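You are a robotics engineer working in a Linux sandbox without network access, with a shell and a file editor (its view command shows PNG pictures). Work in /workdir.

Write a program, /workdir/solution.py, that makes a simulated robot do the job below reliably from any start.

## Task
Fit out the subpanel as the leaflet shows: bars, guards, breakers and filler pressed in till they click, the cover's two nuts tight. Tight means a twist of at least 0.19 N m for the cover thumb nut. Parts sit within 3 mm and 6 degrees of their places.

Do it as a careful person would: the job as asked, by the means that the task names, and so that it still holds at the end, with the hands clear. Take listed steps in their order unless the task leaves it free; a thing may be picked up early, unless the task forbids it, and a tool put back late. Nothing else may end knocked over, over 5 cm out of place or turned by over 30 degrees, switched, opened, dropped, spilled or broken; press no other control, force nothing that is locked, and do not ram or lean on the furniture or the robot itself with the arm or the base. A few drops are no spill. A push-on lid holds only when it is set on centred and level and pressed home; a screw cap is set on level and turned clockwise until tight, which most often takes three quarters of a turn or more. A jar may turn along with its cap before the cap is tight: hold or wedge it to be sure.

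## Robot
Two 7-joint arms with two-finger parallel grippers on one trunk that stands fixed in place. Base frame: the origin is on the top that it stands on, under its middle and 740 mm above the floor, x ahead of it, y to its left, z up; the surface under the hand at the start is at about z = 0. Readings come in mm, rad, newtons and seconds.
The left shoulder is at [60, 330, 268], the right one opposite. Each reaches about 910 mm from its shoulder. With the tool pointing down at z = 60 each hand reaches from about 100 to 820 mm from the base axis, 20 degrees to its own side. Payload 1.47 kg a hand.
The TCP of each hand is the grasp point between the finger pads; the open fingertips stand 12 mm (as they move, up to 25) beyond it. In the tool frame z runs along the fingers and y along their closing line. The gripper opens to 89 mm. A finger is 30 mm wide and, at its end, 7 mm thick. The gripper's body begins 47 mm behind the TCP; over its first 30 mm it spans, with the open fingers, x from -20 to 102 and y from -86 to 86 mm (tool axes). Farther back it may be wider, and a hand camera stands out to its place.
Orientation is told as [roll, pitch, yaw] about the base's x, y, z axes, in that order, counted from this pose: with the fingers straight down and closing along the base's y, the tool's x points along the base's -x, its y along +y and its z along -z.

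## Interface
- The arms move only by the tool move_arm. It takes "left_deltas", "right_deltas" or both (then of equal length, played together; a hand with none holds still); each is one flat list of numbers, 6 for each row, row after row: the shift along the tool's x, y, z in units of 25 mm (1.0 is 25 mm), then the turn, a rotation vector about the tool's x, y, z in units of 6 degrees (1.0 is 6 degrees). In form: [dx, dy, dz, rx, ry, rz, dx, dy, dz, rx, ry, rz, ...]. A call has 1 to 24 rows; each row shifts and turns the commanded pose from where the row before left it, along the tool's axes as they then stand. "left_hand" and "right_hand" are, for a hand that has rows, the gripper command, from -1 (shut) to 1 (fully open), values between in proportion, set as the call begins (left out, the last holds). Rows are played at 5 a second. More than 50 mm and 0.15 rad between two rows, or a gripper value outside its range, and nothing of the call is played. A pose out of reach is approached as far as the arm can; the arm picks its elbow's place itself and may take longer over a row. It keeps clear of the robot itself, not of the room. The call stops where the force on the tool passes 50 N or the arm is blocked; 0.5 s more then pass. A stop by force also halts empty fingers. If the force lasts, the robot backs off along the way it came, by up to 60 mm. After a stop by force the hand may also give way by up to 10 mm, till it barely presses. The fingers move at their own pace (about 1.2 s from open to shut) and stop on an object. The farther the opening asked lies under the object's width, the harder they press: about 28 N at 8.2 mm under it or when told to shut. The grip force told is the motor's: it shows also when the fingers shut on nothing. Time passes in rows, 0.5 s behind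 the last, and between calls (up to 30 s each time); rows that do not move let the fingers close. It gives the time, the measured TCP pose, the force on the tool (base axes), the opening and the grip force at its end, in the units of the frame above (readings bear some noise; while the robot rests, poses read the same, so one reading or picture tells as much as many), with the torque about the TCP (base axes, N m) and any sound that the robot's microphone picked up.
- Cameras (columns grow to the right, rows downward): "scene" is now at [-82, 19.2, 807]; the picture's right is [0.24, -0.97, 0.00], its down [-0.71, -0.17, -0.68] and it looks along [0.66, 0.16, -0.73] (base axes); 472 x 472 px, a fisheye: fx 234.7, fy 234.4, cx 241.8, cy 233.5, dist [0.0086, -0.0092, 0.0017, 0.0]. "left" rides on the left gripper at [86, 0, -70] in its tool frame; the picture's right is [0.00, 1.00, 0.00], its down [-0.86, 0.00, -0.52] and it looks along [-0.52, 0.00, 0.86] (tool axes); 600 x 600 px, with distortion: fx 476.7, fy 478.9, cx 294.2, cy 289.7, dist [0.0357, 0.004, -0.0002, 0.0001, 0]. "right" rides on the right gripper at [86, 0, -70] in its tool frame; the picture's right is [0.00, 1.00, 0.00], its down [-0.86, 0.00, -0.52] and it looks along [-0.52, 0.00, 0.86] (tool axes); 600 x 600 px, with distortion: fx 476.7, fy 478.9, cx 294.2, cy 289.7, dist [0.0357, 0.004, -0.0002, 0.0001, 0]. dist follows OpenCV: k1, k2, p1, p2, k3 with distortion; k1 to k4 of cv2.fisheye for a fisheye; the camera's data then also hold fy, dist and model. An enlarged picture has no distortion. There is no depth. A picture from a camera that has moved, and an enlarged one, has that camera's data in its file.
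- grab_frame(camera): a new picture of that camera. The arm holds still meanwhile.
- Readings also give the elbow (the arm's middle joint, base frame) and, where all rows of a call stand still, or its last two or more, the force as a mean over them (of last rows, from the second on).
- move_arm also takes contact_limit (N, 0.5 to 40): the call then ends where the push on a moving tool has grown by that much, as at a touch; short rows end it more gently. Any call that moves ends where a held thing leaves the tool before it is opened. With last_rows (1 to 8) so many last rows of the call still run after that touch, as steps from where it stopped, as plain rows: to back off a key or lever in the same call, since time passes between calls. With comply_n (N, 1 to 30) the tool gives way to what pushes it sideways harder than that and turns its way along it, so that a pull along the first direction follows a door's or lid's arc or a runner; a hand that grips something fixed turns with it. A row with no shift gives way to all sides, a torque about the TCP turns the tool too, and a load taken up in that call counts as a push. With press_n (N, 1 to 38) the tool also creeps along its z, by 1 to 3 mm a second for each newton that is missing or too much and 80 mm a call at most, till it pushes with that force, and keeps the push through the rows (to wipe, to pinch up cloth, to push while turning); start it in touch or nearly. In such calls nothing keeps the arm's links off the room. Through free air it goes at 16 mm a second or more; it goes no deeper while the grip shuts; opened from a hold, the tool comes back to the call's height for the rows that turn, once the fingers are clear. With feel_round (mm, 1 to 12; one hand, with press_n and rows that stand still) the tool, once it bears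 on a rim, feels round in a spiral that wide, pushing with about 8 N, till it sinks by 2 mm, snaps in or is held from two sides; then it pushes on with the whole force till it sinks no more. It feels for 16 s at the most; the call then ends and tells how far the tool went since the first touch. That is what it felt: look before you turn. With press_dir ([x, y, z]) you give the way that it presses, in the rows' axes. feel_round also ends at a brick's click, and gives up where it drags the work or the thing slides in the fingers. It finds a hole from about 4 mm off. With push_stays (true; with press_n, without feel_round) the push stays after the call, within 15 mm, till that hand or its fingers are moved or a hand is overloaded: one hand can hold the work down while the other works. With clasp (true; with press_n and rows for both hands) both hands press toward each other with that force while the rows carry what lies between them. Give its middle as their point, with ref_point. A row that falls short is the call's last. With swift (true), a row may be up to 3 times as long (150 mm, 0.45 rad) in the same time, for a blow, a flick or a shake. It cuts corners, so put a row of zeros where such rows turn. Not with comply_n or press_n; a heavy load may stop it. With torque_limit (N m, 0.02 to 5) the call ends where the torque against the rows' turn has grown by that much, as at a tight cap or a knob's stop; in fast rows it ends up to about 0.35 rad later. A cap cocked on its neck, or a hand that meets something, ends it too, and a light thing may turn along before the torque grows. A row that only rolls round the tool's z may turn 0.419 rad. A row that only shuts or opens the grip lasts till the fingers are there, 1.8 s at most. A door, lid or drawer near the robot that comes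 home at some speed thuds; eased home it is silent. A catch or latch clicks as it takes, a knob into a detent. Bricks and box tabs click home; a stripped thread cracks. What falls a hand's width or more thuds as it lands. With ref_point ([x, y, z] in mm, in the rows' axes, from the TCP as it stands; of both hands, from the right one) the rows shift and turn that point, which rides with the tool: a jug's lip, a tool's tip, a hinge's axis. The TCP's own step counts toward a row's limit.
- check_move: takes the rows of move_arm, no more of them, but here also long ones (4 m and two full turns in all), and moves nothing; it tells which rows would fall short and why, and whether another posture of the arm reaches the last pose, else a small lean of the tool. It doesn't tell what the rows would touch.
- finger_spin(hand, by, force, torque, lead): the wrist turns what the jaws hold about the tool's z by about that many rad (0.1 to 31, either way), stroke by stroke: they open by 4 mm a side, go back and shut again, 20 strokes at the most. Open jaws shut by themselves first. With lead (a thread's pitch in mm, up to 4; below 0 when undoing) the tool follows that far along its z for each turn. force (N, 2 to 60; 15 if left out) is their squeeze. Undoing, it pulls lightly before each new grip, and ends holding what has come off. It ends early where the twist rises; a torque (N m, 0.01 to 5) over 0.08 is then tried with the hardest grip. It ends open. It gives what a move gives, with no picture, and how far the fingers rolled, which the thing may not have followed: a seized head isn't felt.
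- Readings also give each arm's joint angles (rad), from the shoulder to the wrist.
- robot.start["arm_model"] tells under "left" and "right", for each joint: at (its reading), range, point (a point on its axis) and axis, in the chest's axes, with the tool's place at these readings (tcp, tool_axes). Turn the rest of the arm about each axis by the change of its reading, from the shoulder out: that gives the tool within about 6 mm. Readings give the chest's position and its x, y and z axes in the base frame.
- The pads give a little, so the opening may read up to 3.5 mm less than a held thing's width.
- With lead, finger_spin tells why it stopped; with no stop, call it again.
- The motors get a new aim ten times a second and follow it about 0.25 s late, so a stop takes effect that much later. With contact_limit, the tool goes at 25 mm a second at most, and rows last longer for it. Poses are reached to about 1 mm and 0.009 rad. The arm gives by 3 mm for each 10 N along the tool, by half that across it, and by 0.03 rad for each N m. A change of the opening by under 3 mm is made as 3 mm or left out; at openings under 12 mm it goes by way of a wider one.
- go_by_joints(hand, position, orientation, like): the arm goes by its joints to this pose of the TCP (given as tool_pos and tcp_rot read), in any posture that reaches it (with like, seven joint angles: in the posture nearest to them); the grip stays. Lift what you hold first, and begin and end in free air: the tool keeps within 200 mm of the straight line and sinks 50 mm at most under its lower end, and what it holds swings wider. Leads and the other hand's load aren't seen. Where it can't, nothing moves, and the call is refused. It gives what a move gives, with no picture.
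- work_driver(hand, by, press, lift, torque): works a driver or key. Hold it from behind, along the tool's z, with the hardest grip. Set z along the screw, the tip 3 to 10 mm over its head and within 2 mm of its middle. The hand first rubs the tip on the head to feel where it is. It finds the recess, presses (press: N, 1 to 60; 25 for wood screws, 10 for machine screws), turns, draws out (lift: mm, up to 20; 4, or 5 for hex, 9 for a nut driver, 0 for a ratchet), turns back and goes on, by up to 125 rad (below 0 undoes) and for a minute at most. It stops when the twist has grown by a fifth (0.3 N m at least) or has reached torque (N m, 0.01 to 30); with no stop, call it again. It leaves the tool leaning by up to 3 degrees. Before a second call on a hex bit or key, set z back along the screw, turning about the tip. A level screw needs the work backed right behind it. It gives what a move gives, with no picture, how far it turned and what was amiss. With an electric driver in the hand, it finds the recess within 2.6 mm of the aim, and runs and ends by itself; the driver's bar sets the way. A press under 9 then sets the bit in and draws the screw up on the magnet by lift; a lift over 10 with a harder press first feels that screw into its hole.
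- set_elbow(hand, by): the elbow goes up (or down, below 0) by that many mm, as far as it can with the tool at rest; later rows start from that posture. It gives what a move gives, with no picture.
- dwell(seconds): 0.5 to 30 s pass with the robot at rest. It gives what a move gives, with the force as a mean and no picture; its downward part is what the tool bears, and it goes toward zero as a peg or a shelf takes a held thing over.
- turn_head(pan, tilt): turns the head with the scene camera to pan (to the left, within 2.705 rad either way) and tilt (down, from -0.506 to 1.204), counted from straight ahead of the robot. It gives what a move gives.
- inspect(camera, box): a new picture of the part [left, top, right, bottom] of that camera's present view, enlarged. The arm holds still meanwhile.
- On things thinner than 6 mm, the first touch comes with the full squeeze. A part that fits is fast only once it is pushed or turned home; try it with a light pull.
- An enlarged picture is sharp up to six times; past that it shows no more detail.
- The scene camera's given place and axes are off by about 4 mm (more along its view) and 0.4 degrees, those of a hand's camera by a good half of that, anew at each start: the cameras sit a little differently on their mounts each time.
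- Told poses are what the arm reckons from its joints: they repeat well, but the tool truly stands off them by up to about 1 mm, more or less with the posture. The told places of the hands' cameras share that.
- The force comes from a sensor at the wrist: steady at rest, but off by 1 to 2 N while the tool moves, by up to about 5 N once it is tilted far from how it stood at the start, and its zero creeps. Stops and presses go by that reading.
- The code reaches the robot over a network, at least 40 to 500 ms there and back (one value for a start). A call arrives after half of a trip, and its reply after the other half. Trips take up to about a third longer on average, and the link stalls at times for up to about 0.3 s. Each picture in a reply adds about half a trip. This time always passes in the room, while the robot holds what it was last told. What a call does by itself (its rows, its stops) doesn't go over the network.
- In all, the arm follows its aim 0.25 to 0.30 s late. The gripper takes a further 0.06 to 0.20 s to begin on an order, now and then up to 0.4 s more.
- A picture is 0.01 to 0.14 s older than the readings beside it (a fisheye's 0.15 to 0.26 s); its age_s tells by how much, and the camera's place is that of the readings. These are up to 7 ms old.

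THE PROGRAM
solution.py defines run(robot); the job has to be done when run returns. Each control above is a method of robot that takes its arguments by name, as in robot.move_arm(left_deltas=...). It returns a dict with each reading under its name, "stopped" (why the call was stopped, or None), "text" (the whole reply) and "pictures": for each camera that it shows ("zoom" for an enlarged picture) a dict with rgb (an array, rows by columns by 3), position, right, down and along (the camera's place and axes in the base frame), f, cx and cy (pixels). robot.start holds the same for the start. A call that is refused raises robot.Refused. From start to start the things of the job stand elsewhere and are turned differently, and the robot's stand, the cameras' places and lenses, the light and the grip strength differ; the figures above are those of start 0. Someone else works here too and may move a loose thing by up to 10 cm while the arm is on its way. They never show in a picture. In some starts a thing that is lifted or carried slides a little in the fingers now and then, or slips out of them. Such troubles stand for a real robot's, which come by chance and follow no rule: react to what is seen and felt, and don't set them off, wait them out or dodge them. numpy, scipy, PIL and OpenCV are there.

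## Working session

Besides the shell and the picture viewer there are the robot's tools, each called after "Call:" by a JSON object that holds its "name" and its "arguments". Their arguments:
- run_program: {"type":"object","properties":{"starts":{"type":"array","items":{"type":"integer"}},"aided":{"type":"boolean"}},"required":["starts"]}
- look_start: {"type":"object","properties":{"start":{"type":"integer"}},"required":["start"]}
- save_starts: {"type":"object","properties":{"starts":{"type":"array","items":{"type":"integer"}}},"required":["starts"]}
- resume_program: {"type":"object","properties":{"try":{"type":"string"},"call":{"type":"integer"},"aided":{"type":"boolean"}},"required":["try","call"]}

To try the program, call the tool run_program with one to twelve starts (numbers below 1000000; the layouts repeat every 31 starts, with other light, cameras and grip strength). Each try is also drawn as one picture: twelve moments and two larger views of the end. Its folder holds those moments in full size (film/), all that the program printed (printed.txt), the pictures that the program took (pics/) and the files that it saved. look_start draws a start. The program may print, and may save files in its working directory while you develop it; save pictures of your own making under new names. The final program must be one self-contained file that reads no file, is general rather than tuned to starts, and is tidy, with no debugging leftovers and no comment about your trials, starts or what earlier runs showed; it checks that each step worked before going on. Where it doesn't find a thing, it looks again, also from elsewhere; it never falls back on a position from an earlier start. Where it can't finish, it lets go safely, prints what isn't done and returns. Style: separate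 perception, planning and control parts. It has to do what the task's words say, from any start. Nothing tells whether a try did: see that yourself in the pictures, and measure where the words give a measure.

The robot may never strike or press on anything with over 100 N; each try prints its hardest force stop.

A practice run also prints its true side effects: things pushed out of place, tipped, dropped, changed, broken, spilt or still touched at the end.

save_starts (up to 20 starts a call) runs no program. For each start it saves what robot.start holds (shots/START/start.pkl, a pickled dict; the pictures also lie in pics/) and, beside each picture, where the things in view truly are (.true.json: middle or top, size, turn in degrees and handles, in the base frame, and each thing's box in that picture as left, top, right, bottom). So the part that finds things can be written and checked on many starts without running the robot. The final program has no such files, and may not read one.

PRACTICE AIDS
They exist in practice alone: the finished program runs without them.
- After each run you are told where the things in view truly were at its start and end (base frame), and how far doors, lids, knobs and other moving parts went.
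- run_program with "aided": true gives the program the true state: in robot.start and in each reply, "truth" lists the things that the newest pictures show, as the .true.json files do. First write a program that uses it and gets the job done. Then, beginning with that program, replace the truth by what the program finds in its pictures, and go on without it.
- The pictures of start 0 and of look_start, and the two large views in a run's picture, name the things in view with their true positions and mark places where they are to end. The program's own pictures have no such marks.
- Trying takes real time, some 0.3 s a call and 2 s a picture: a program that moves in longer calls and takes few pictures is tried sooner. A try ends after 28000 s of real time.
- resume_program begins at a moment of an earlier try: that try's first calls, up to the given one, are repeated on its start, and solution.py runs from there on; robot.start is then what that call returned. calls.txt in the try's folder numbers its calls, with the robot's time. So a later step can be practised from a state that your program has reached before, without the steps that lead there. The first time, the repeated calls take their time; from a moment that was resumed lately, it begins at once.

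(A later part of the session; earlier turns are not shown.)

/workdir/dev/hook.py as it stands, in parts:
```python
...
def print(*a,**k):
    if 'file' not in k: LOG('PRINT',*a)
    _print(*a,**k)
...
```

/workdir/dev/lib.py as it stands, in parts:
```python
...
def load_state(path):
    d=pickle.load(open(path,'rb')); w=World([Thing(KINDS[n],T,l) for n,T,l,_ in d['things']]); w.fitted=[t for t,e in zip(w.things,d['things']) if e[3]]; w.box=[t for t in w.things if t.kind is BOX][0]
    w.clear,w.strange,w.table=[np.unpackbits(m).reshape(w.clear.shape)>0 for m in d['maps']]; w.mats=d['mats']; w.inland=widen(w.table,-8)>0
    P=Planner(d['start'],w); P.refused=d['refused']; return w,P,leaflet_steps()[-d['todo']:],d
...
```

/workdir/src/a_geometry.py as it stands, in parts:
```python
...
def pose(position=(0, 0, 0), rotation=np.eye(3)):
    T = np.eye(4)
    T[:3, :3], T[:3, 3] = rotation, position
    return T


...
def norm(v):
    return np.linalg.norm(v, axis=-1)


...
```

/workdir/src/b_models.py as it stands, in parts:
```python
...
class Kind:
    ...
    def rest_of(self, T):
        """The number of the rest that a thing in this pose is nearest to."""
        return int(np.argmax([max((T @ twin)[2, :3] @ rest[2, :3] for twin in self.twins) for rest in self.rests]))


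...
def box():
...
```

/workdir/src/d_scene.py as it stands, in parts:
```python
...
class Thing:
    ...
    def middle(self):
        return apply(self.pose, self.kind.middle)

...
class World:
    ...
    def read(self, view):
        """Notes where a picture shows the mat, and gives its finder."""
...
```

```bash
cd /workdir; export OMP_NUM_THREADS=1 OPENBLAS_NUM_THREADS=1; cat > /tmp/a.py <<'E'
exec(open('/workdir/dev/lib.py').read())
for L in range(31):
    w,P,todo,d=load_state(f'/workdir/states/L{L}.pkl')
    near=[(t.kind.name,t.kind.rest_of(t.pose),t.middle[:2].round().tolist(),round(min(norm(t.middle[:2]-a.base) for a in P.arms.values()))) for t in w.things if t.loose and (min(norm(t.middle[:2]-a.base) for a in P.arms.values())<150 or norm(t.middle[:2])<170)]
    print(L,w.box.pose[:2,3].round(),near)
E
python3 /tmp/a.py
```

```text
0 [330. 460.] []
1 [330. 360.] [('filler', 0, [143.0, 391.0], 103), ('nut', 0, [185.0, 297.0], 129)]
2 [328.  10.] [('filler', 0, [135.0, 421.0], 118)]
3 [329. -40.] [('nut', 0, [192.0, 283.0], 140), ('blue breaker', 1, [39.0, 201.0], 131)]
4 [280. 410.] []
5 [329. 260.] [('red breaker', 1, [97.0, 448.0], 124), ('guard', 0, [200.0, 350.0], 141), ('ground bar', 1, [147.0, 345.0], 88)]
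6 [280. 411.] []
7 [329. -41.] [('red breaker', 1, [115.0, 198.0], 143)]
8 [330.  60.] [('neutral bar', 1, [170.0, 283.0], 120), ('red breaker', 1, [128.0, 458.0], 145)]
9 [329. 361.] [('nut', 0, [178.0, 286.0], 126)]
10 [330. 360.] [('ground bar', 1, [165.0, 344.0], 106)]
11 [330. 260.] [('nut', 0, [186.0, 304.0], 128)]
12 [330. 259.] [('filler', 0, [152.0, 437.0], 141)]
13 [331.  58.] [('neutral bar', 1, [176.0, 292.0], 122), ('red breaker', 1, [55.0, 146.0], 184)]
14 [330. 160.] []
15 [279. 409.] [('ground bar', 1, [121.0, 443.0], 129)]
16 [332.  60.] [('ground bar', 1, [148.0, 210.0], 149), ('guard', 0, [137.0, 69.0], 272)]
17 [ 330. -139.] [('ground fault breaker', 1, [48.0, 195.0], 135)]
18 [330. -39.] [('main breaker', 1, [185.0, 268.0], 140)]
19 [ 330. -140.] [('ground fault breaker', 1, [120.0, 209.0], 136)]
20 [330. 261.] [('ground bar', 1, [189.0, 335.0], 129)]
21 [ 329. -141.] [('nut', 0, [169.0, -259.0], 130)]
22 [ 330. -140.] [('guard', 0, [169.0, 252.0], 134), ('ground fault breaker', 1, [166.0, 13.0], 334), ('neutral bar', 1, [69.0, 153.0], 177)]
23 [330. 360.] [('red breaker', 1, [87.0, 472.0], 145)]
24 [330.  60.] [('nut', 0, [132.0, 410.0], 108), ('filler', 0, [114.0, 232.0], 112)]
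25 [329. 360.] []
26 [331. 260.] [('nut', 0, [195.0, 293.0], 140), ('neutral bar', 1, [138.0, 433.0], 129)]
27 [328. 260.] [('ground fault breaker', 1, [126.0, 228.0], 121)]
28 [ 330. -140.] []
29 [ 329. -141.] [('filler', 0, [60.0, 216.0], 114)]
30 [330.  10.] [('neutral bar', 1, [151.0, 438.0], 141), ('guard', 0, [144.0, -69.0], 274)]
```

```bash
cd /workdir; cat dev/exp15.py; ls runs | tail -8; d=$(ls -d runs/*_start67 | tail -1); cat $d/log.txt | grep -v "  check" | cut -c1-200 | head -80
```

```text
CANDS=[('left', [[-0.13771, -0.939, -0.31514, 158.36268], [-0.87194, -0.036, 0.48829, 312.14774], [-0.46985, 0.34202, -0.8138, 36.46169], [0.0, 0.0, 0.0, 1.0]], (-1, 30, 20, 0, 2), -9, -9, [0.62, -0.34, -0.0, 3.06, -0.25, 1.02, -0.81]), ('right', [[-0.13771, -0.939, -0.31514, 158.36268], [-0.87194, -0.036, 0.48829, 312.14774], [-0.46985, 0.34202, -0.8138, 36.46169], [0.0, 0.0, 0.0, 1.0]], (-1, 30, 20, 0, 2), -9, -9, [1.34, 0.68, 0.02, 1.77, 1.11, 0.46, 2.02]), ('left', [[-0.13771, -0.939, -0.31514, 158.13282], [-0.87194, -0.036, 0.48829, 318.14334], [-0.46985, 0.34202, -0.8138, 36.46169], [0.0, 0.0, 0.0, 1.0]], (-1, 30, 20, 0, 8), -13, -13, [0.6, -0.36, -0.0, 3.07, -0.27, 1.02, -0.82]), ('right', [[-0.13771, -0.939, -0.31514, 158.13282], [-0.87194, -0.036, 0.48829, 318.14334], [-0.46985, 0.34202, -0.8138, 36.46169], [0.0, 0.0, 0.0, 1.0]], (-1, 30, 20, 0, 8), -13, -13, [1.34, 0.7, 0.02, 1.75, 1.09, 0.47, 2.04]), ('left', [[-0.07664, -0.98408, -0.16032, 153.46955], [-0.79153, -0.03773, 0.60997, 307.79935], [-0.60631, 0.17365, -0.77604, 34.41824], [0.0, 0.0, 0.0, 1.0]], (-1, 38, 10, 0, 2), -13, -13, [0.86, -0.31, -0.0, 3.07, -0.33, 1.03, -0.47]), ('right', [[-0.07664, -0.98408, -0.16032, 153.46955], [-0.79153, -0.03773, 0.60997, 307.79935], [-0.60631, 0.17365, -0.77604, 34.41824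], [0.0, 0.0, 0.0, 1.0]], (-1, 38, 10, 0, 2), -13, -13, [0.89, 0.77, 0.64, 1.95, 0.77, -0.11, 2.05]), ('left', [[0.07664, 0.98408, -0.16032, 153.46955], [0.79153, 0.03773, 0.60997, 307.79935], [0.60631, -0.17365, -0.77604, 34.41824], [0.0, 0.0, 0.0, 1.0]], (-1, 38, 10, 1, 2), -13, -13, [0.86, -0.31, -0.0, 3.07, -0.33, 1.03, 2.67]), ('right', [[0.07664, 0.98408, -0.16032, 153.46955], [0.79153, 0.03773, 0.60997, 307.79935], [0.60631, -0.17365, -0.77604, 34.41824], [0.0, 0.0, 0.0, 1.0]], (-1, 38, 10, 1, 2), -13, -13, [0.89, 0.77, 0.64, 1.95, 0.78, -0.11, -1.1]), ('left', [[-0.18023, -0.939, -0.2929, 158.45496], [-0.7955, -0.036, 0.60488, 307.99048], [-0.57853, 0.34202, -0.74049, 36.28334], [0.0, 0.0, 0.0, 1.0]], (-1, 38, 20, 0, 2), -2, -2, [0.74, -0.19, -0.0, 2.98, -0.29, 1.06, -0.68]), ('right', [[-0.18023, -0.939, -0.2929, 158.45496], [-0.7955, -0.036, 0.60488, 307.99048], [-0.57853, 0.34202, -0.74049, 36.28334], [0.0, 0.0, 0.0, 1.0]], (-1, 38, 20, 0, 2), -2, -2, [1.35, 0.66, 0.02, 1.83, 1.5, 0.41, 1.66]), ('left', [[-0.18023, -0.939, -0.2929, 158.2251], [-0.7955, -0.036, 0.60488, 313.98608], [-0.57853, 0.34202, -0.74049, 36.28334], [0.0, 0.0, 0.0, 1.0]], (-1, 38, 20, 0, 8), -6, -6, [0.72, -0.2, -0.0, 3.0, -0.3, 1.06, -0.68]), ('right', [[-0.18023, -0.939, -0.2929, 158.2251], [-0.7955, -0.036, 0.60488, 313.98608], [-0.57853, 0.34202, -0.74049, 36.28334], [0.0, 0.0, 0.0, 1.0]], (-1, 38, 20, 0, 8), -6, -6, [1.35, 0.68, 0.03, 1.81, 1.48, 0.41, 1.68]), ('left', [[-0.18023, -0.939, -0.2929, 157.91862], [-0.7955, -0.036, 0.60488, 321.98021], [-0.57853, 0.34202, -0.74049, 36.28334], [0.0, 0.0, 0.0, 1.0]], (-1, 38, 20, 0, 16), -12, -12, [0.69, -0.22, -0.0, 3.02, -0.32, 1.06, -0.69]), ('right', [[-0.18023, -0.939, -0.2929, 157.91862], [-0.7955, -0.036, 0.60488, 321.98021], [-0.57853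, 0.34202, -0.74049, 36.28334], [0.0, 0.0, 0.0, 1.0]], (-1, 38, 20, 0, 16), -12, -12, [1.35, 0.7, 0.03, 1.78, 1.46, 0.41, 1.7]), ('left', [[-0.02709, 0.99927, -0.02709, 148.46527], [0.70659, 0.03831, 0.70659, 304.01967], [0.70711, 0.0, -0.70711, 30.92955], [0.0, 0.0, 0.0, 1.0]], (-1, 45, 0, 1, 2), -12, -12, [0.02, -0.47, 1.32, 3.05, 0.2, 1.0, 2.55]), ('right', [[-0.02709, 0.99927, -0.02709, 148.46527], [0.70659, 0.03831, 0.70659, 304.01967], [0.70711, 0.0, -0.70711, 30.92955], [0.0, 0.0, 0.0, 1.0]], (-1, 45, 0, 1, 2), -12, -18, [1.49, 0.68, -0.01, 1.78, 2.36, 0.14, -2.45]), ('left', [[0.09561, 0.98408, -0.14979, 153.49497], [0.71129, 0.03773, 0.70188, 304.2125], [0.69636, -0.17365, -0.69636, 33.78936], [0.0, 0.0, 0.0, 1.0]], (-1, 45, 10, 1, 2), -6, -6, [0.94, -0.13, -0.0, 2.98, -0.34, 1.07, 2.76]), ('right', [[0.09561, 0.98408, -0.14979, 153.49497], [0.71129, 0.03773, 0.70188, 304.2125], [0.69636, -0.17365, -0.69636, 33.78936], [0.0, 0.0, 0.0, 1.0]], (-1, 45, 10, 1, 2), -6, -6, [0.79, 0.83, 0.57, 2.07, -0.27, -0.34, -0.19]), ('left', [[0.09561, 0.98408, -0.14979, 153.26511], [0.71129, 0.03773, 0.70188, 310.2081], [0.69636, -0.17365, -0.69636, 33.78936], [0.0, 0.0, 0.0, 1.0]], (-1, 45, 10, 1, 8), -11, -11, [0.92, -0.15, -0.0, 3.0, -0.35, 1.07, 2.76]), ('right', [[0.09561, 0.98408, -0.14979, 153.26511], [0.71129, 0.03773, 0.70188, 310.2081], [0.69636, -0.17365, -0.69636, 33.78936], [0.0, 0.0, 0.0, 1.0]], (-1, 45, 10, 1, 8), -11, -11, [0.8, 0.84, 0.57, 2.05, -0.25, -0.32, -0.21]), ('right', [[-0.02359, 0.99927, -0.03019, 148.59859], [0.61521, 0.03831, 0.78743, 300.54237], [0.78801, 0.0, -0.61566, 29.85971], [0.0, 0.0, 0.0, 1.0]], (-1, 52, 0, 1, 2), -5, -9, [1.45, 0.65, -0.02, 1.86, 2.64, 0.31, -2.76]), ('right', [[-0.02359, 0.99927, -0.03019, 148.36872], [0.61521, 0.03831,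 0.78743, 306.53796], [0.78801, 0.0, -0.61566, 29.85971], [0.0, 0.0, 0.0, 1.0]], (-1, 52, 0, 1, 8), -11, -12, [1.46, 0.67, -0.02, 1.84, 2.63, 0.3, -2.75]), ('left', [[0.11315, 0.98408, -0.13702, 153.44137], [0.62045, 0.03773, 0.78334, 300.72803], [0.77604, -0.17365, -0.60631, 32.73577], [0.0, 0.0, 0.0, 1.0]], (-1, 52, 10, 1, 2), 0, 0, [1.01, 0.03, -0.0, 2.89, -0.34, 1.13, 2.83]), ('right', [[0.11315, 0.98408, -0.13702, 153.44137], [0.62045, 0.03773, 0.78334, 300.72803], [0.77604, -0.17365, -0.60631, 32.73577], [0.0, 0.0, 0.0, 1.0]], (-1, 52, 10, 1, 2), 0, 0, [0.94, 0.85, 0.34, 2.08, -0.51, -0.58, 0.09]), ('left', [[0.11315, 0.98408, -0.13702, 153.21151], [0.62045, 0.03773, 0.78334, 306.72363], [0.77604, -0.17365, -0.60631, 32.73577], [0.0, 0.0, 0.0, 1.0]], (-1, 52, 10, 1, 8), -5, -5, [0.99, 0.01, -0.0, 2.91, -0.35, 1.12, 2.83]), ('right', [[0.11315, 0.98408, -0.13702, 153.21151], [0.62045, 0.03773, 0.78334, 306.72363], [0.77604, -0.17365, -0.60631, 32.73577], [0.0, 0.0, 0.0, 1.0]], (-1, 52, 10, 1, 8), -5, -5, [0.94, 0.85, 0.34, 2.05, -0.52, -0.56, 0.1]), ('left', [[0.11315, 0.98408, -0.13702, 152.90503], [0.62045, 0.03773, 0.78334, 314.71775], [0.77604, -0.17365, -0.60631, 32.73577], [0.0, 0.0, 0.0, 1.0]], (-1, 52, 10, 1, 16), -12, -12, [0.97, -0.0, -0.0, 2.93, -0.37, 1.11, 2.83]), ('right', [[0.11315, 0.98408, -0.13702, 152.90503], [0.62045, 0.03773, 0.78334, 314.71775], [0.77604, -0.17365, -0.60631, 32.73577], [0.0, 0.0, 0.0, 1.0]], (-1, 52, 10, 1, 16), -12, -12, [0.95, 0.87, 0.34, 2.02, -0.52, -0.55, 0.11]), ('right', [[-0.01916, 0.99927, -0.03318, 148.74346], [0.49963, 0.03831, 0.86539, 296.76359], [0.86603, 0.0, -0.5, 28.12968], [0.0, 0.0, 0.0, 1.0]], (-1, 60, 0, 1, 2), -3, -3, [1.41, 0.64, -0.02, 1.97, 2.77, 0.54, -2.92]), ('right', [[-0.01916, 0.99927, -0.03318, 148.5136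], [0.49963, 0.03831, 0.86539, 302.75919], [0.86603, 0.0, -0.5, 28.12968], [0.0, 0.0, 0.0, 1.0]], (-1, 60, 0, 1, 8), -4, -4, [1.42, 0.65, -0.02, 1.95, 2.77, 0.53, -2.91]), ('right', [[-0.01916, 0.99927, -0.03318, 148.20712], [0.49963, 0.03831, 0.86539, 310.75331], [0.86603, 0.0, -0.5, 28.12968], [0.0, 0.0, 0.0, 1.0]], (-1, 60, 0, 1, 16), -10, -10, [1.42, 0.67, -0.02, 1.92, 2.77, 0.51, -2.9]), ('left', [[0.13112, 0.98408, -0.11994, 153.28444], [0.50539, 0.03773, 0.86206, 296.93768], [0.85287, -0.17365, -0.4924, 31.03202], [0.0, 0.0, 0.0, 1.0]], (-1, 60, 10, 1, 2), 2, 2, [1.07, 0.2, -0.0, 2.79, -0.33, 1.2, 2.88]), ('right', [[0.13112, 0.98408, -0.11994, 153.28444], [0.50539, 0.03773, 0.86206, 296.93768], [0.85287, -0.17365, -0.4924, 31.03202], [0.0, 0.0, 0.0, 1.0]], (-1, 60, 10, 1, 2), 2, 2, [1.05, 0.91, 0.22, 2.08, -0.49, -0.83, 0.12]), ('left', [[0.13112, 0.98408, -0.11994, 153.05458], [0.50539, 0.03773, 0.86206, 302.93328], [0.85287, -0.17365, -0.4924, 31.03202], [0.0, 0.0, 0.0, 1.0]], (-1, 60, 10, 1, 8), 0, 0, [1.06, 0.19, -0.0, 2.81, -0.35, 1.19, 2.88]), ('right', [[0.13112, 0.98408, -0.11994, 153.05458], [0.50539, 0.03773, 0.86206, 302.93328], [0.85287, -0.17365, -0.4924, 31.03202], [0.0, 0.0, 0.0, 1.0]], (-1, 60, 10, 1, 8), 0, 0, [1.06, 0.92, 0.21, 2.05, -0.5, -0.82, 0.13]), ('left', [[0.13112, 0.98408, -0.11994, 152.7481], [0.50539, 0.03773, 0.86206, 310.92741], [0.85287, -0.17365, -0.4924, 31.03202], [0.0, 0.0, 0.0, 1.0]], (-1, 60, 10, 1, 16), -5, -5, [1.05, 0.17, -0.0, 2.83, -0.36, 1.18, 2.89]), ('right', [[0.13112, 0.98408, -0.11994, 152.7481], [0.50539, 0.03773, 0.86206, 310.92741], [0.85287, -0.17365, -0.4924, 31.03202], [0.0, 0.0, 0.0, 1.0]], (-1, 60, 10, 1, 16), -5, -5, [1.07, 0.93, 0.2, 2.02, -0.5, -0.8, 0.15]), ('left', [[-0.20406, 0.939, -0.27683, 155.80946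], [0.85884, 0.036, -0.51098, 378.74467], [-0.46985, -0.34202, -0.8138, 36.46169], [0.0, 0.0, 0.0, 1.0]], (1, 30, 20, 0, 2), 8, 8, [-0.78, -0.28, 0.0, 3.01, 0.2, 1.02, 0.76]), ('left', [[-0.20406, 0.939, -0.27683, 156.03933], [0.85884, 0.036, -0.51098, 372.74907], [-0.46985, -0.34202, -0.8138, 36.46169], [0.0, 0.0, 0.0, 1.0]], (1, 30, 20, 0, 8), 3, 3, [-0.76, -0.29, 0.0, 3.02, 0.21, 1.02, 0.77]), ('left', [[0.20406, -0.939, -0.27683, 155.80946], [-0.85884, -0.036, -0.51098, 378.74467], [0.46985, 0.34202, -0.8138, 36.46169], [0.0, 0.0, 0.0, 1.0]], (1, 30, 20, 1, 2), 8, 8, [-0.78, -0.28, 0.0, 3.01, 0.2, 1.02, -2.38]), ('left', [[0.20406, -0.939, -0.27683, 156.03933], [-0.85884, -0.036, -0.51098, 372.74907], [0.46985, 0.34202, -0.8138, 36.46169], [0.0, 0.0, 0.0, 1.0]], (1, 30, 20, 1, 8), 3, 3, [-0.76, -0.29, 0.0, 3.02, 0.21, 1.02, -2.37]), ('left', [[0.20406, -0.939, -0.27683, 156.34581], [-0.85884, -0.036, -0.51098, 364.75494], [0.46985, 0.34202, -0.8138, 36.46169], [0.0, 0.0, 0.0, 1.0]], (1, 30, 20, 1, 16), -3, -3, [-0.73, -0.31, 0.0, 3.04, 0.23, 1.02, -2.35]), ('left', [[-0.03019, 0.99927, 0.02359, 145.45614], [0.78743, 0.03831, -0.61521, 382.50854], [-0.61566, 0.0, -0.78801, 31.56813], [0.0, 0.0, 0.0, 1.0]], (1, 38, 0, 0, 2), 2, 2, [-1.14, -0.3, 0.0, 3.07, 0.34, 1.0, 0.2]), ('left', [[-0.03019, 0.99927, 0.02359, 145.686], [0.78743, 0.03831, -0.61521, 376.51294], [-0.61566, 0.0, -0.78801, 31.56813], [0.0, 0.0, 0.0, 1.0]], (1, 38, 0, 0, 8), -4, -4, [-0.27, -0.59, -1.18, 3.09, -0.34, 1.0, 0.7]), ('left', [[0.03019, -0.99927, 0.02359, 145.45614], [-0.78743, -0.03831, -0.61521, 382.50854], [0.61566, 0.0, -0.78801, 31.56813], [0.0, 0.0, 0.0, 1.0]], (1, 38, 0, 1, 2), 2, 2, [-1.14, -0.3, 0.0, 3.07, 0.34, 1.0, -2.95]), ('left', [[0.03019, -0.99927, 0.02359, 145.686], [-0.78743,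 -0.03831, -0.61521, 376.51294], [0.61566, 0.0, -0.78801, 31.56813], [0.0, 0.0, 0.0, 1.0]], (1, 38, 0, 1, 8), -4, -4, [-0.27, -0.59, -1.18, 3.09, -0.34, 1.0, -2.44]), ('left', [[-0.13702, 0.98408, -0.11315, 150.59777], [0.78334, 0.03773, -0.62045, 382.70566], [-0.60631, -0.17365, -0.77604, 34.41824], [0.0, 0.0, 0.0, 1.0]], (1, 38, 10, 0, 2), 7, 7, [-1.0, -0.23, 0.0, 3.01, 0.28, 1.03, 0.44]), ('left', [[-0.13702, 0.98408, -0.11315, 150.82763], [0.78334, 0.03773, -0.62045, 376.71006], [-0.60631, -0.17365, -0.77604, 34.41824], [0.0, 0.0, 0.0, 1.0]], (1, 38, 10, 0, 8), 2, 2, [-0.99, -0.25, 0.0, 3.02, 0.29, 1.03, 0.45]), ('left', [[-0.13702, 0.98408, -0.11315, 151.13412], [0.78334, 0.03773, -0.62045, 368.71593], [-0.60631, -0.17365, -0.77604, 34.41824], [0.0, 0.0, 0.0, 1.0]], (1, 38, 10, 0, 16), -5, -5, [-0.96, -0.28, 0.0, 3.05, 0.31, 1.03, 0.46]), ('left', [[0.13702, -0.98408, -0.11315, 150.59777], [-0.78334, -0.03773, -0.62045, 382.70566], [0.60631, 0.17365, -0.77604, 34.41824], [0.0, 0.0, 0.0, 1.0]], (1, 38, 10, 1, 2), 7, 7, [-1.0, -0.23, 0.0, 3.01, 0.28, 1.03, -2.7]), ('left', [[0.13702, -0.98408, -0.11315, 150.82763], [-0.78334, -0.03773, -0.62045, 376.71006], [0.60631, 0.17365, -0.77604, 34.41824], [0.0, 0.0, 0.0, 1.0]], (1, 38, 10, 1, 8), 2, 2, [-0.99, -0.25, 0.0, 3.02, 0.29, 1.03, -2.7]), ('left', [[0.13702, -0.98408, -0.11315, 151.13412], [-0.78334, -0.03773, -0.62045, 368.71593], [0.60631, 0.17365, -0.77604, 34.41824], [0.0, 0.0, 0.0, 1.0]], (1, 38, 10, 1, 16), -5, -5, [-0.96, -0.28, 0.0, 3.05, 0.31, 1.03, -2.69]), ('left', [[-0.2406, 0.939, -0.24573, 155.58318], [0.77937, 0.036, -0.62553, 382.89679], [-0.57853, -0.34202, -0.74049, 36.28334], [0.0, 0.0, 0.0, 1.0]], (1, 38, 20, 0, 2), 11, 11, [-0.89, -0.13, 0.0, 2.92, 0.23, 1.07, 0.65]), ('left', [[-0.2406, 0.939, -0.24573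, 155.81304], [0.77937, 0.036, -0.62553, 376.90119], [-0.57853, -0.34202, -0.74049, 36.28334], [0.0, 0.0, 0.0, 1.0]], (1, 38, 20, 0, 8), 9, 9, [-0.88, -0.14, 0.0, 2.94, 0.24, 1.07, 0.66]), ('left', [[-0.2406, 0.939, -0.24573, 156.11952], [0.77937, 0.036, -0.62553, 368.90707], [-0.57853, -0.34202, -0.74049, 36.28334], [0.0, 0.0, 0.0, 1.0]], (1, 38, 20, 0, 16), 4, 4, [-0.85, -0.16, 0.0, 2.96, 0.26, 1.07, 0.67]), ('left', [[0.2406, -0.939, -0.24573, 155.58318], [-0.77937, -0.036, -0.62553, 382.89679], [0.57853, 0.34202, -0.74049, 36.28334], [0.0, 0.0, 0.0, 1.0]], (1, 38, 20, 1, 2), 11, 11, [-0.89, -0.13, 0.0, 2.92, 0.23, 1.07, -2.49]), ('left', [[0.2406, -0.939, -0.24573, 155.81304], [-0.77937, -0.036, -0.62553, 376.90119], [0.57853, 0.34202, -0.74049, 36.28334], [0.0, 0.0, 0.0, 1.0]], (1, 38, 20, 1, 8), 9, 9, [-0.88, -0.14, 0.0, 2.94, 0.24, 1.07, -2.49]), ('left', [[0.2406, -0.939, -0.24573, 156.11952], [-0.77937, -0.036, -0.62553, 368.90707], [0.57853, 0.34202, -0.74049, 36.28334], [0.0, 0.0, 0.0, 1.0]], (1, 38, 20, 1, 16), 4, 4, [-0.85, -0.16, 0.0, 2.96, 0.26, 1.07, -2.48]), ('left', [[-0.33779, 0.86539, -0.37013, 160.26088], [0.77564, 0.03318, -0.6303, 383.07612], [-0.53318, -0.5, -0.68244, 37.10675], [0.0, 0.0, 0.0, 1.0]], (1, 38, 30, 0, 2), 15, 15, [-0.81, -0.01, 0.0, 2.83, 0.19, 1.13, 0.83]), ('left', [[0.33779, -0.86539, -0.37013, 160.26088], [-0.77564, -0.03318, -0.6303, 383.07612], [0.53318, 0.5, -0.68244, 37.10675], [0.0, 0.0, 0.0, 1.0]], (1, 38, 30, 1, 2), 16, 16, [-0.81, -0.01, 0.0, 2.83, 0.19, 1.13, -2.31]), ('left', [[0.02709, -0.99927, 0.02709, 145.31879], [-0.70659, -0.03831, -0.70659, 386.0911], [0.70711, 0.0, -0.70711, 30.92955], [0.0, 0.0, 0.0, 1.0]], (1, 45, 0, 1, 2), 4, 4, [-0.01, -0.39, -1.37, 2.98, -0.13, 1.01, -2.64]), ('left', [[0.02709, -0.99927,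 0.02709, 145.54865], [-0.70659, -0.03831, -0.70659, 380.0955], [0.70711, 0.0, -0.70711, 30.92955], [0.0, 0.0, 0.0, 1.0]], (1, 45, 0, 1, 8), 1, 1, [-0.04, -0.41, -1.35, 2.99, -0.15, 1.01, -2.61]), ('left', [[0.02709, -0.99927, 0.02709, 145.85514], [-0.70659, -0.03831, -0.70659, 372.10137], [0.70711, 0.0, -0.70711, 30.92955], [0.0, 0.0, 0.0, 1.0]], (1, 45, 0, 1, 16), -4, -4, [-0.07, -0.44, -1.33, 3.02, -0.17, 1.01, -2.59]), ('left', [[0.14979, -0.98408, -0.09561, 150.34849], [-0.70188, -0.03773, -0.71129, 386.28393], [0.69636, 0.17365, -0.69636, 33.78936], [0.0, 0.0, 0.0, 1.0]], (1, 45, 10, 1, 2), 8, 8, [-1.07, -0.07, 0.0, 2.92, 0.29, 1.08, -2.78]), ('left', [[0.14979, -0.98408, -0.09561, 150.57835], [-0.70188, -0.03773, -0.71129, 380.28833], [0.69636, 0.17365, -0.69636, 33.78936], [0.0, 0.0, 0.0, 1.0]], (1, 45, 10, 1, 8), 5, 5, [-1.06, -0.09, 0.0, 2.93, 0.3, 1.08, -2.77]), ('left', [[0.14979, -0.98408, -0.09561, 150.88484], [-0.70188, -0.03773, -0.71129, 372.29421], [0.69636, 0.17365, -0.69636, 33.78936], [0.0, 0.0, 0.0, 1.0]], (1, 45, 10, 1, 16), 2, 2, [-1.04, -0.11, 0.0, 2.96, 0.32, 1.08, -2.77]), ('left', [[0.26876, -0.939, -0.21458, 155.22537], [-0.69732, -0.036, -0.71585, 386.4709], [0.66446, 0.34202, -0.66446, 35.68327], [0.0, 0.0, 0.0, 1.0]], (1, 45, 20, 1, 2), 13, 13, [-0.98, -0.0, 0.0, 2.85, 0.25, 1.13, -2.57]), ('left', [[0.26876, -0.939, -0.21458, 155.45523], [-0.69732, -0.036, -0.71585, 380.4753], [0.66446, 0.34202, -0.66446, 35.68327], [0.0, 0.0, 0.0, 1.0]], (1, 45, 20, 1, 8), 10, 10, [-0.96, -0.01, 0.0, 2.86, 0.26, 1.12, -2.57]), ('left', [[0.26876, -0.939, -0.21458, 155.76171], [-0.69732, -0.036, -0.71585, 372.48118], [0.66446, 0.34202, -0.66446, 35.68327], [0.0, 0.0, 0.0, 1.0]], (1, 45, 20, 1, 16), 8, 8, [-0.94, -0.03, 0.0, 2.88, 0.28, 1.12, -2.56]), ('left',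 [[0.38038, -0.86539, -0.3262, 159.80124], [-0.69304, -0.03318, -0.72013, 386.64633], [0.61237, 0.5, -0.61237, 36.55373], [0.0, 0.0, 0.0, 1.0]], (1, 45, 30, 1, 2), 18, 18, [-0.89, 0.09, 0.0, 2.77, 0.21, 1.19, -2.38]), ('left', [[0.38038, -0.86539, -0.3262, 160.0311], [-0.69304, -0.03318, -0.72013, 380.65073], [0.61237, 0.5, -0.61237, 36.55373], [0.0, 0.0, 0.0, 1.0]], (1, 45, 30, 1, 8), 15, 15, [-0.88, 0.08, 0.0, 2.78, 0.23, 1.18, -2.38]), ('left', [[0.16032, -0.98408, -0.07664, 150.02827], [-0.60997, -0.03773, -0.79153, 389.75406], [0.77604, 0.17365, -0.60631, 32.73577], [0.0, 0.0, 0.0, 1.0]], (1, 52, 10, 1, 2), 10, 10, [-1.13, 0.07, 0.0, 2.82, 0.29, 1.15, -2.83]), ('left', [[0.16032, -0.98408, -0.07664, 150.25813], [-0.60997, -0.03773, -0.79153, 383.75847], [0.77604, 0.17365, -0.60631, 32.73577], [0.0, 0.0, 0.0, 1.0]], (1, 52, 10, 1, 8), 7, 7, [-1.12, 0.06, 0.0, 2.84, 0.31, 1.14, -2.83]), ('left', [[0.16032, -0.98408, -0.07664, 150.56461], [-0.60997, -0.03773, -0.79153, 375.76434], [0.77604, 0.17365, -0.60631, 32.73577], [0.0, 0.0, 0.0, 1.0]], (1, 52, 10, 1, 16), 4, 4, [-1.11, 0.05, 0.0, 2.87, 0.32, 1.14, -2.83]), ('left', [[0.2929, -0.939, -0.18023, 154.72391], [-0.60488, -0.036, -0.7955, 389.93409], [0.74049, 0.34202, -0.57853, 34.67794], [0.0, 0.0, 0.0, 1.0]], (1, 52, 20, 1, 2), 14, 14, [-1.05, 0.13, 0.0, 2.77, 0.26, 1.19, -2.63]), ('left', [[0.2929, -0.939, -0.18023, 154.95377], [-0.60488, -0.036, -0.7955, 383.93849], [0.74049, 0.34202, -0.57853, 34.67794], [0.0, 0.0, 0.0, 1.0]], (1, 52, 20, 1, 8), 12, 12, [-1.04, 0.11, 0.0, 2.78, 0.27, 1.19, -2.63]), ('left', [[0.2929, -0.939, -0.18023, 155.26025], [-0.60488, -0.036, -0.7955, 375.94437], [0.74049, 0.34202, -0.57853, 34.67794], [0.0, 0.0, 0.0, 1.0]], (1, 52, 20, 1, 16), 9, 9, [-1.02, 0.1, 0.0, 2.81, 0.29, 1.18, -2.63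]), ('left', [[0.4173, -0.86539, -0.27742, 159.12974], [-0.60012, -0.03318, -0.79923, 390.103], [0.68244, 0.5, -0.53318, 35.62721], [0.0, 0.0, 0.0, 1.0]], (1, 52, 30, 1, 2), 19, 19, [-0.98, 0.2, 0.0, 2.7, 0.23, 1.24, -2.44]), ('left', [[0.4173, -0.86539, -0.27742, 159.3596], [-0.60012, -0.03318, -0.79923, 384.1074], [0.68244, 0.5, -0.53318, 35.62721], [0.0, 0.0, 0.0, 1.0]], (1, 52, 30, 1, 8), 16, 16, [-0.96, 0.19, 0.0, 2.72, 0.25, 1.24, -2.44]), ('left', [[0.4173, -0.86539, -0.27742, 159.66608], [-0.60012, -0.03318, -0.79923, 376.11328], [0.68244, 0.5, -0.53318, 35.62721], [0.0, 0.0, 0.0, 1.0]], (1, 52, 30, 1, 16), 12, 12, [-0.94, 0.17, 0.0, 2.74, 0.26, 1.23, -2.44]), ('left', [[0.16943, -0.98408, -0.05358, 149.58159], [-0.49387, -0.03773, -0.86872, 393.52127], [0.85287, 0.17365, -0.4924, 31.03202], [0.0, 0.0, 0.0, 1.0]], (1, 60, 10, 1, 2), 12, 12, [-1.19, 0.24, 0.0, 2.72, 0.29, 1.23, -2.88]), ('left', [[0.16943, -0.98408, -0.05358, 149.81146], [-0.49387, -0.03773, -0.86872, 387.52567], [0.85287, 0.17365, -0.4924, 31.03202], [0.0, 0.0, 0.0, 1.0]], (1, 60, 10, 1, 8), 9, 9, [-1.18, 0.23, 0.0, 2.74, 0.3, 1.23, -2.88]), ('left', [[0.16943, -0.98408, -0.05358, 150.11794], [-0.49387, -0.03773, -0.86872, 379.53155], [0.85287, 0.17365, -0.4924, 31.03202], [0.0, 0.0, 0.0, 1.0]], (1, 60, 10, 1, 16), 5, 5, [-1.17, 0.21, 0.0, 2.76, 0.32, 1.21, -2.88]), ('left', [[0.31514, -0.939, -0.13771, 153.98461], [-0.48829, -0.036, -0.87194, 393.69007], [0.8138, 0.34202, -0.46985, 33.05225], [0.0, 0.0, 0.0, 1.0]], (1, 60, 20, 1, 2), 16, 16, [-1.12, 0.27, 0.0, 2.68, 0.27, 1.27, -2.68]), ('left', [[0.31514, -0.939, -0.13771, 154.21447], [-0.48829, -0.036, -0.87194, 387.69448], [0.8138, 0.34202, -0.46985, 33.05225], [0.0, 0.0, 0.0, 1.0]], (1, 60, 20, 1, 8), 13, 13, [-1.11, 0.26, 0.0, 2.69, 0.28, 1.26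, -2.68]), ('left', [[0.31514, -0.939, -0.13771, 154.52095], [-0.48829, -0.036, -0.87194, 379.70035], [0.8138, 0.34202, -0.46985, 33.05225], [0.0, 0.0, 0.0, 1.0]], (1, 60, 20, 1, 16), 9, 9, [-1.1, 0.25, 0.0, 2.72, 0.3, 1.25, -2.69]), ('left', [[0.45185, -0.86539, -0.21664, 158.11586], [-0.48304, -0.03318, -0.87497, 393.84846], [0.75, 0.5, -0.43301, 34.12896], [0.0, 0.0, 0.0, 1.0]], (1, 60, 30, 1, 2), 20, 20, [-1.06, 0.32, 0.0, 2.62, 0.25, 1.32, -2.5]), ('left', [[0.45185, -0.86539, -0.21664, 158.34572], [-0.48304, -0.03318, -0.87497, 387.85286], [0.75, 0.5, -0.43301, 34.12896], [0.0, 0.0, 0.0, 1.0]], (1, 60, 30, 1, 8), 16, 16, [-1.05, 0.31, 0.0, 2.64, 0.26, 1.31, -2.5]), ('left', [[0.45185, -0.86539, -0.21664, 158.6522], [-0.48304, -0.03318, -0.87497, 379.85874], [0.75, 0.5, -0.43301, 34.12896], [0.0, 0.0, 0.0, 1.0]], (1, 60, 30, 1, 16), 12, 12, [-1.03, 0.3, 0.0, 2.66, 0.28, 1.29, -2.5])]
< truncated lines 3-68 >
...mm and 0.052 rad; no clear posture reaches the last pose from here)
[0 0s 51] PRINT left (1, 38, 0, 1, 2) 2 2 -0.3 3.07 short: row 6 (row 6: the arm would meet the robot's body; short by 20.0 mm and 0.122 rad; no clear posture reaches the last pose from here)
[0 0s 52] PRINT left (1, 38, 0, 1, 8) -4 -4 -0.59 3.09 short: row 6 (row 6: the arm would meet the robot's body; short by 25.0 mm and 0.175 rad; no clear posture reaches the last pose from here)
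[0 0s 54] PRINT left (1, 38, 10, 0, 2) 7 7 -0.23 3.01 short: row 5 (row 5: the arm would meet the robot's body; short by 16.0 mm and 0.035 rad; no clear posture reaches the last pose from here)
[0 0s 55] PRINT left (1, 38, 10, 0, 8) 2 2 -0.25 3.02 short: row 5 (row 5: the arm would meet the robot's body; short by 22.0 mm and 0.052 rad; no clear posture reaches the last pose from here)
[0 0s 56] PRINT left (1, 38, 10, 0, 16) -5 -5 -0.28 3.05 short: row 5 (row 5: the arm would meet the robot's body; short by 29.0 mm and 0.052 rad; no clear posture reaches the last pose from here)
[0 0s 59] PRINT left (1, 38, 10, 1, 2) 7 7 -0.23 3.01 short: row 6 (row 6: the arm would meet the robot's body; short by 14.0 mm and 0.087 rad; no clear posture reaches the last pose from here)
[0 0s 60] PRINT left (1, 38, 10, 1, 8) 2 2 -0.25 3.02 short: row 6 (row 6: the arm would meet the robot's body; short by 20.0 mm and 0.122 rad; no clear posture reaches the last pose from here)
[0 0s 62] PRINT left (1, 38, 10, 1, 16) -5 -5 -0.28 3.05 short: row 6 (row 6: the arm would meet the robot's body; short by 28.0 mm and 0.175 rad; no clear posture reaches the last pose from here)
[0 0s 64] PRINT left (1, 38, 20, 0, 2) 11 11 -0.13 2.92 short: row 5 (row 5: the arm would meet the robot's body; short by 9.0 mm and 0.017 rad; no clear posture reaches the last pose from here)
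[0 0s 65] PRINT left (1, 38, 20, 0, 8) 9 9 -0.14 2.94 short: row 5 (row 5: the arm would meet the robot's body; short by 14.0 mm and 0.035 rad; no clear posture reaches the last pose from here)
[0 0s 66] PRINT left (1, 38, 20, 0, 16) 4 4 -0.16 2.96 short: row 5 (row 5: the arm would meet the robot's body; short by 23.0 mm and 0.052 rad; no clear posture reaches the last pose from here)
[0 0s 68] PRINT left (1, 38, 20, 1, 2) 11 11 -0.13 2.92 short: row 6 (row 6: the arm would meet the robot's body; short by 7.0 mm and 0.035 rad; no clear posture reaches the last pose from here)
[0 0s 70] PRINT left (1, 38, 20, 1, 8) 9 9 -0.14 2.94 short: row 6 (row 6: the arm would meet the robot's body; short by 14.0 mm and 0.087 rad; no clear posture reaches the last pose from here)
[0 0s 72] PRINT left (1, 38, 20, 1, 16) 4 4 -0.16 2.96 short: row 6 (row 6: the arm would meet the robot's body; short by 21.0 mm and 0.122 rad; no clear posture reaches the last pose from here)
[0 0s 72] PRINT left (1, 38, 30, 0, 2) 15 15 -0.01 2.83 ALL OK
[0 0s 73] PRINT left (1, 38, 30, 1, 2) 16 16 -0.01 2.83 ALL OK
[0 0s 74] PRINT left (1, 45, 0, 1, 2) 4 4 -0.39 2.98 short: row 6 (row 6: the arm would meet the robot's body; short by 16.0 mm and 0.105 rad; no clear posture reaches the last pose from here)
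[0 0s 76] PRINT left (1, 45, 0, 1, 8) 1 1 -0.41 2.99 short: row 6 (row 6: the arm would meet the robot's body; short by 22.0 mm and 0.157 rad; no clear posture reaches the last pose from here)
[0 0s 78] PRINT left (1, 45, 0, 1, 16) -4 -4 -0.44 3.02 short: row 6 (row 6: the arm would meet the robot's body; short by 30.0 mm and 0.209 rad; no clear posture reaches the last pose from here)
[0 0s 79] PRINT left (1, 45, 10, 1, 2) 8 8 -0.07 2.92 short: row 6 (row 6: the arm would meet the robot's body; short by 11.0 mm and 0.07 rad; no clear posture reaches the last pose from here)
[0 0s 81] PRINT left (1, 45, 10, 1, 8) 5 5 -0.09 2.93 short: row 6 (row 6: the arm would meet the robot's body; short by 16.0 mm and 0.105 rad; no clear posture reaches the last pose from here)
[0 0s 83] PRINT left (1, 45, 10, 1, 16) 2 2 -0.11 2.96 short: row 6 (row 6: the arm would meet the robot's body; short by 26.0 mm and 0.157 rad; no clear posture reaches the last pose from here)
[0 0s 85] PRINT left (1, 45, 20, 1, 2) 13 13 -0.0 2.85 short: row 6 (row 6: the arm would meet the robot's body; short by 4.0 mm and 0.017 rad; no clear posture reaches the last pose from here; it doe
[0 0s 87] PRINT left (1, 45, 20, 1, 8) 10 10 -0.01 2.86 short: row 6 (row 6: the arm would meet the robot's body; short by 10.0 mm and 0.052 rad; no clear posture reaches the last pose from here)
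[0 0s 88] PRINT left (1, 45, 20, 1, 16) 8 8 -0.03 2.88 short: row 6 (row 6: the arm would meet the robot's body; short by 18.0 mm and 0.105 rad; no clear posture reaches the last pose from here)
[0 0s 89] PRINT left (1, 45, 30, 1, 2) 18 18 0.09 2.77 ALL OK
[0 0s 90] PRINT left (1, 45, 30, 1, 8) 15 15 0.08 2.78 ALL OK
[0 0s 92] PRINT left (1, 52, 10, 1, 2) 10 10 0.07 2.82 short: row 6 (row 6: the arm would meet the robot's body; short by 8.0 mm and 0.052 rad; no clear posture reaches the last pose from here; it doe
[0 0s 94] PRINT left (1, 52, 10, 1, 8) 7 7 0.06 2.84 short: row 6 (row 6: the arm would meet the robot's body; short by 14.0 mm and 0.087 rad; no clear posture reaches the last pose from here)
[0 0s 96] PRINT left (1, 52, 10, 1, 16) 4 4 0.05 2.87 short: row 6 (row 6: the arm would meet the robot's body; short by 22.0 mm and 0.14 rad; no clear posture reaches the last pose from here)
[0 0s 96] PRINT left (1, 52, 20, 1, 2) 14 14 0.13 2.77 ALL OK
[0 0s 98] PRINT left (1, 52, 20, 1, 8) 12 12 0.11 2.78 short: row 6 (row 6: the arm would meet the robot's body; short by 7.0 mm and 0.035 rad; no clear posture reaches the last pose from here)
[0 0s 100] PRINT left (1, 52, 20, 1, 16) 9 9 0.1 2.81 short: row 6 (row 6: the arm would meet the robot's body; short by 15.0 mm and 0.087 rad; no clear posture reaches the last pose from here)
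[0 0s 100] PRINT left (1, 52, 30, 1, 2) 19 19 0.2 2.7 ALL OK
[0 0s 100] PRINT left (1, 52, 30, 1, 8) 16 16 0.19 2.72 ALL OK
[0 0s 102] PRINT left (1, 52, 30, 1, 16) 12 12 0.17 2.74 short: row 6 (row 6: the arm would meet the robot's body; short by 8.0 mm and 0.052 rad; no clear posture reaches the last pose from here)
[0 0s 104] PRINT left (1, 60, 10, 1, 2) 12 12 0.24 2.72 short: row 6 (row 6: the arm would meet the robot's body; short by 4.0 mm and 0.035 rad; no clear posture reaches the last pose from here; it do
[0 0s 105] PRINT left (1, 60, 10, 1, 8) 9 9 0.23 2.74 short: row 6 (row 6: the arm would meet the robot's body; short by 10.0 mm and 0.07 rad; no clear posture reaches the last pose from here)
[0 0s 107] PRINT left (1, 60, 10, 1, 16) 5 5 0.21 2.76 short: row 6 (row 6: the arm would meet the robot's body; short by 19.0 mm and 0.122 rad; no clear posture reaches the last pose from here)
[0 0s 107] PRINT left (1, 60, 20, 1, 2) 16 16 0.27 2.68 ALL OK
[0 0s 109] PRINT left (1, 60, 20, 1, 8) 13 13 0.26 2.69 ALL OK
[0 0s 111] PRINT left (1, 60, 20, 1, 16) 9 9 0.25 2.72 short: row 6 (row 6: the arm would meet the robot's body; short by 12.0 mm and 0.07 rad; no clear posture reaches the last pose from here)
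[0 0s 111] PRINT left (1, 60, 30, 1, 2) 20 20 0.32 2.62 ALL OK
[0 0s 111] PRINT left (1, 60, 30, 1, 8) 16 16 0.31 2.64 ALL OK
[0 0s 113] PRINT left (1, 60, 30, 1, 16) 12 12 0.3 2.66 short: row 6 (row 6: the arm would meet the robot's body; short by 5.0 mm and 0.035 rad; no clear posture reaches the last pose from here)
[0 0s 142] PRINT right (-1, 30, 20, 0, 2) -9 -9 0.68 1.77 short: row 6 (row 6: the arm would meet the robot's body; short by 39.0 mm and 0.279 rad; no clear posture reaches the last pose from here)
[0 0s 143] PRINT right (-1, 30, 20, 0, 8) -13 -13 0.7 1.75 short: row 6 (row 6: the arm would meet the robot's body; short by 45.0 mm and 0.314 rad; no clear posture reaches the last pose from here)
[0 0s 145] PRINT right (-1, 38, 10, 0, 2) -13 -13 0.77 1.95 short: row 6 (row 6: the arm would meet the robot's body; short by 42.0 mm and 0.279 rad; no clear posture reaches the last pose from here)
[0 0s 146] PRINT right (-1, 38, 10, 1, 2) -13 -13 0.77 1.95 short: row 5 (row 5: the arm would meet the robot's body; short by 38.0 mm and 0.07 rad; no clear posture reaches the last pose from here)
[0 0s 148] PRINT right (-1, 38, 20, 0, 2) -2 -2 0.66 1.83 short: row 6 (row 6: the arm would meet the robot's body; short by 35.0 mm and 0.244 rad; no clear posture reaches the last pose from here)
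[0 0s 149] PRINT right (-1, 38, 20, 0, 8) -6 -6 0.68 1.81 short: row 6 (row 6: the arm would meet the robot's body; short by 40.0 mm and 0.297 rad; no clear posture reaches the last pose from here)
[0 0s 151] PRINT right (-1, 38, 20, 0, 16) -12 -12 0.7 1.78 short: row 6 (row 6: the arm would meet the robot's body; short by 48.0 mm and 0.349 rad; no clear posture reaches the last pose from here)
[0 0s 152] PRINT right (-1, 45, 0, 1, 2) -12 -18 0.68 1.78 short: row 4, 5 (row 4: the arm would meet the other arm; short by 51.0 mm and 0.105 rad; no clear posture reaches the last pose from here)
[0 0s 153] PRINT right (-1, 45, 10, 1, 2) -6 -6 0.83 2.07 short: row 5 (row 5: the arm would meet the robot's body; short by 35.0 mm and 0.07 rad; no clear posture reaches the last pose from here)
[0 0s 155] PRINT right (-1, 45, 10, 1, 8) -11 -11 0.84 2.05 short: row 5 (row 5: the arm would meet the robot's body; short by 41.0 mm and 0.087 rad; no clear posture reaches the last pose from here)
[0 0s 156] PRINT right (-1, 52, 0, 1, 2) -5 -9 0.65 1.86 short: row 5 (row 5: the arm would meet the robot's body; short by 38.0 mm and 0.087 rad; no clear posture reaches the last pose from here)
[0 0s 158] PRINT right (-1, 52, 0, 1, 8) -11 -12 0.67 1.84 short: row 4, 5 (row 4: the arm would meet the other arm; short by 32.0 mm and 0.07 rad; no clear posture reaches the last pose from here)
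```

```bash
cd /workdir; sed -n 96,106p runs/036_start67/calls.txt | cut -c1-120; ls runs | tail -4; head -c 600 dev/exp15.py >/dev/null; tail -n +2 dev/exp15.py | cut -c1-200; grep -n "class Thing" -A32 src/*.py | cut -d- -f3- | cut -c1-170
```

```text
96 216.3 s move_arm
97 217.7 s move_arm
98 221.0 s go_by_joints
99 221.1 s inspect
100 221.7 s inspect
101 224.2 s inspect
102 231.3 s check_move
103 231.3 s check_move
104 239.3 s check_move
105 239.4 s check_move
106 242.4 s check_move
036_start86
036_start89
037_start67
038_start67
CANDS=[('left', [[-0.13771, -0.939, -0.31514, 158.36268], [-0.87194, -0.036, 0.48829, 312.14774], [-0.46985, 0.34202, -0.8138, 36.46169], [0.0, 0.0, 0.0, 1.0]], (-1, 30, 20, 0, 2), -9, -9, [0.62, -0.3
def run(robot):
    job=Job(robot)
    for side in ('left','right'):
        arm=job.body.arms[side]
        if side=='left': arm.line(hanging((200,700,300),1.2))
        else:
            job.body.arms['left'].line(job.body.parking('left'))
            arm.line(hanging((250,50,330),1.2))
        arm.grip(24)
        for s,T,tag,tr,room,q in CANDS:
            if s==side:
                T=np.array(T); T[:3,:3]=Rotation.from_matrix(T[:3,:3]).as_matrix()
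                v=arm._verdict(T); print(side,tag,tr,room,q[1],q[3],v[v.find('short'):][:260].replace('\n',' ') if 'every row' not in v else 'ALL OK')

    import re
    arm=job.body.arms['right']; arm.line(hanging((330,60,330),1.2))
    def probe(tag,A,way,far=120):
        # go to A by way of a pose over it, then along way
        rows=[]; aim=arm.aim
        for G in (raised(A,100),A):
            rows+=arm._rows(G,150,0.6); arm.aim=G
        n=len(rows); rows+=arm._rows(pose(way*far)@A,far/8+0.1); arm.aim=aim
        t=robot.check_move(right_deltas=np.ravel(rows).tolist())['text']
        m=re.search(r'\(row (\d+): ([^;]*); short by ([\d.]+) mm',t)
        if not m: print(tag,'free',t[:80]); return
        k=int(m[1])-n; stop=pose(way*(k*far/8-float(m[3])))@A
        print(tag,'row',k,m[2][-22:],'stop',stop[:3,3],'from axis %.0f'%norm(stop[:2,3]-(60,330)),'mine %.0f'%job.planner.off_trunks(stop[None],round(arm.width))[0])
    for w in (0,24,50,89):
        arm.grip(w)
        for az in (-80,-45):
            out=np.array([math.cos(az*DEG),math.sin(az*DEG),0]); P=np.array([60,330,0])
            for z in (20,60,120):
                for yaw in (0,90):
                    probe(f'w{w} az{az} z{z} down yaw{yaw}',hanging(P+out*200+Z*z,(az+yaw)*DEG),-out)
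                probe(f'w{w} az{az} z{z} lean50',hanging(P+out*180+Z*z,(az+180)*DEG,50*DEG),-out)
src/d_scene.py:34:class Thing:
    def __init__(self, kind, T, loose=True):
        self.kind, self.pose, self.loose = kind, T, loose
        self.troubles = 0  # how often a move with it went wrong
        self.doubted = False  # whether it may lie otherwise than it seemed
        self.revisions = 0  # how often its pose was corrected since it was last put down

    @property
    def middle(self):
        return apply(self.pose, self.kind.middle)

    @property
    def corners(self):
        return apply(self.pose, self.kind.shape.corners)

    @property
    def on_mat(self):
        """Whether it lies on the bare mat in one of its rests."""
        rest = self.kind.rests[self.kind.rest_of(self.pose)]
        return self.corners[:, 2].min() < 3 and abs(self.middle[2] - apply(rest, self.kind.middle)[2]) < 1.5


def telltale(view, kind, T):
    """For a bar: 1 if its top in this pose shows the row of screws, -1 if it is bare, 0 if it is out of sight."""
    if kind not in BARS:
        return 0.0
    screws, eye, ramp = round(kind.shape.high[0] / 7), apply(inverse(T), view.pose[:3, 3]), unit(np.arange(28) - 13.5)[:, None]
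    ripples = []
    for y, z in itertools.product((-3, 0, 3), (16.4, 17)):
        line = np.array([(x, y, 17) for x in np.arange(0.25 - 7 * screws, 7 * screws, 0.5)])
        points = apply(T, line + (z - 17) * Z)
        pixels = view.project(points)
        seen = view.inside(pixels) & ~view.blocked(points, (kind.shape, T)) & ~kind.shape.hides(eye, line, -0.1)
```

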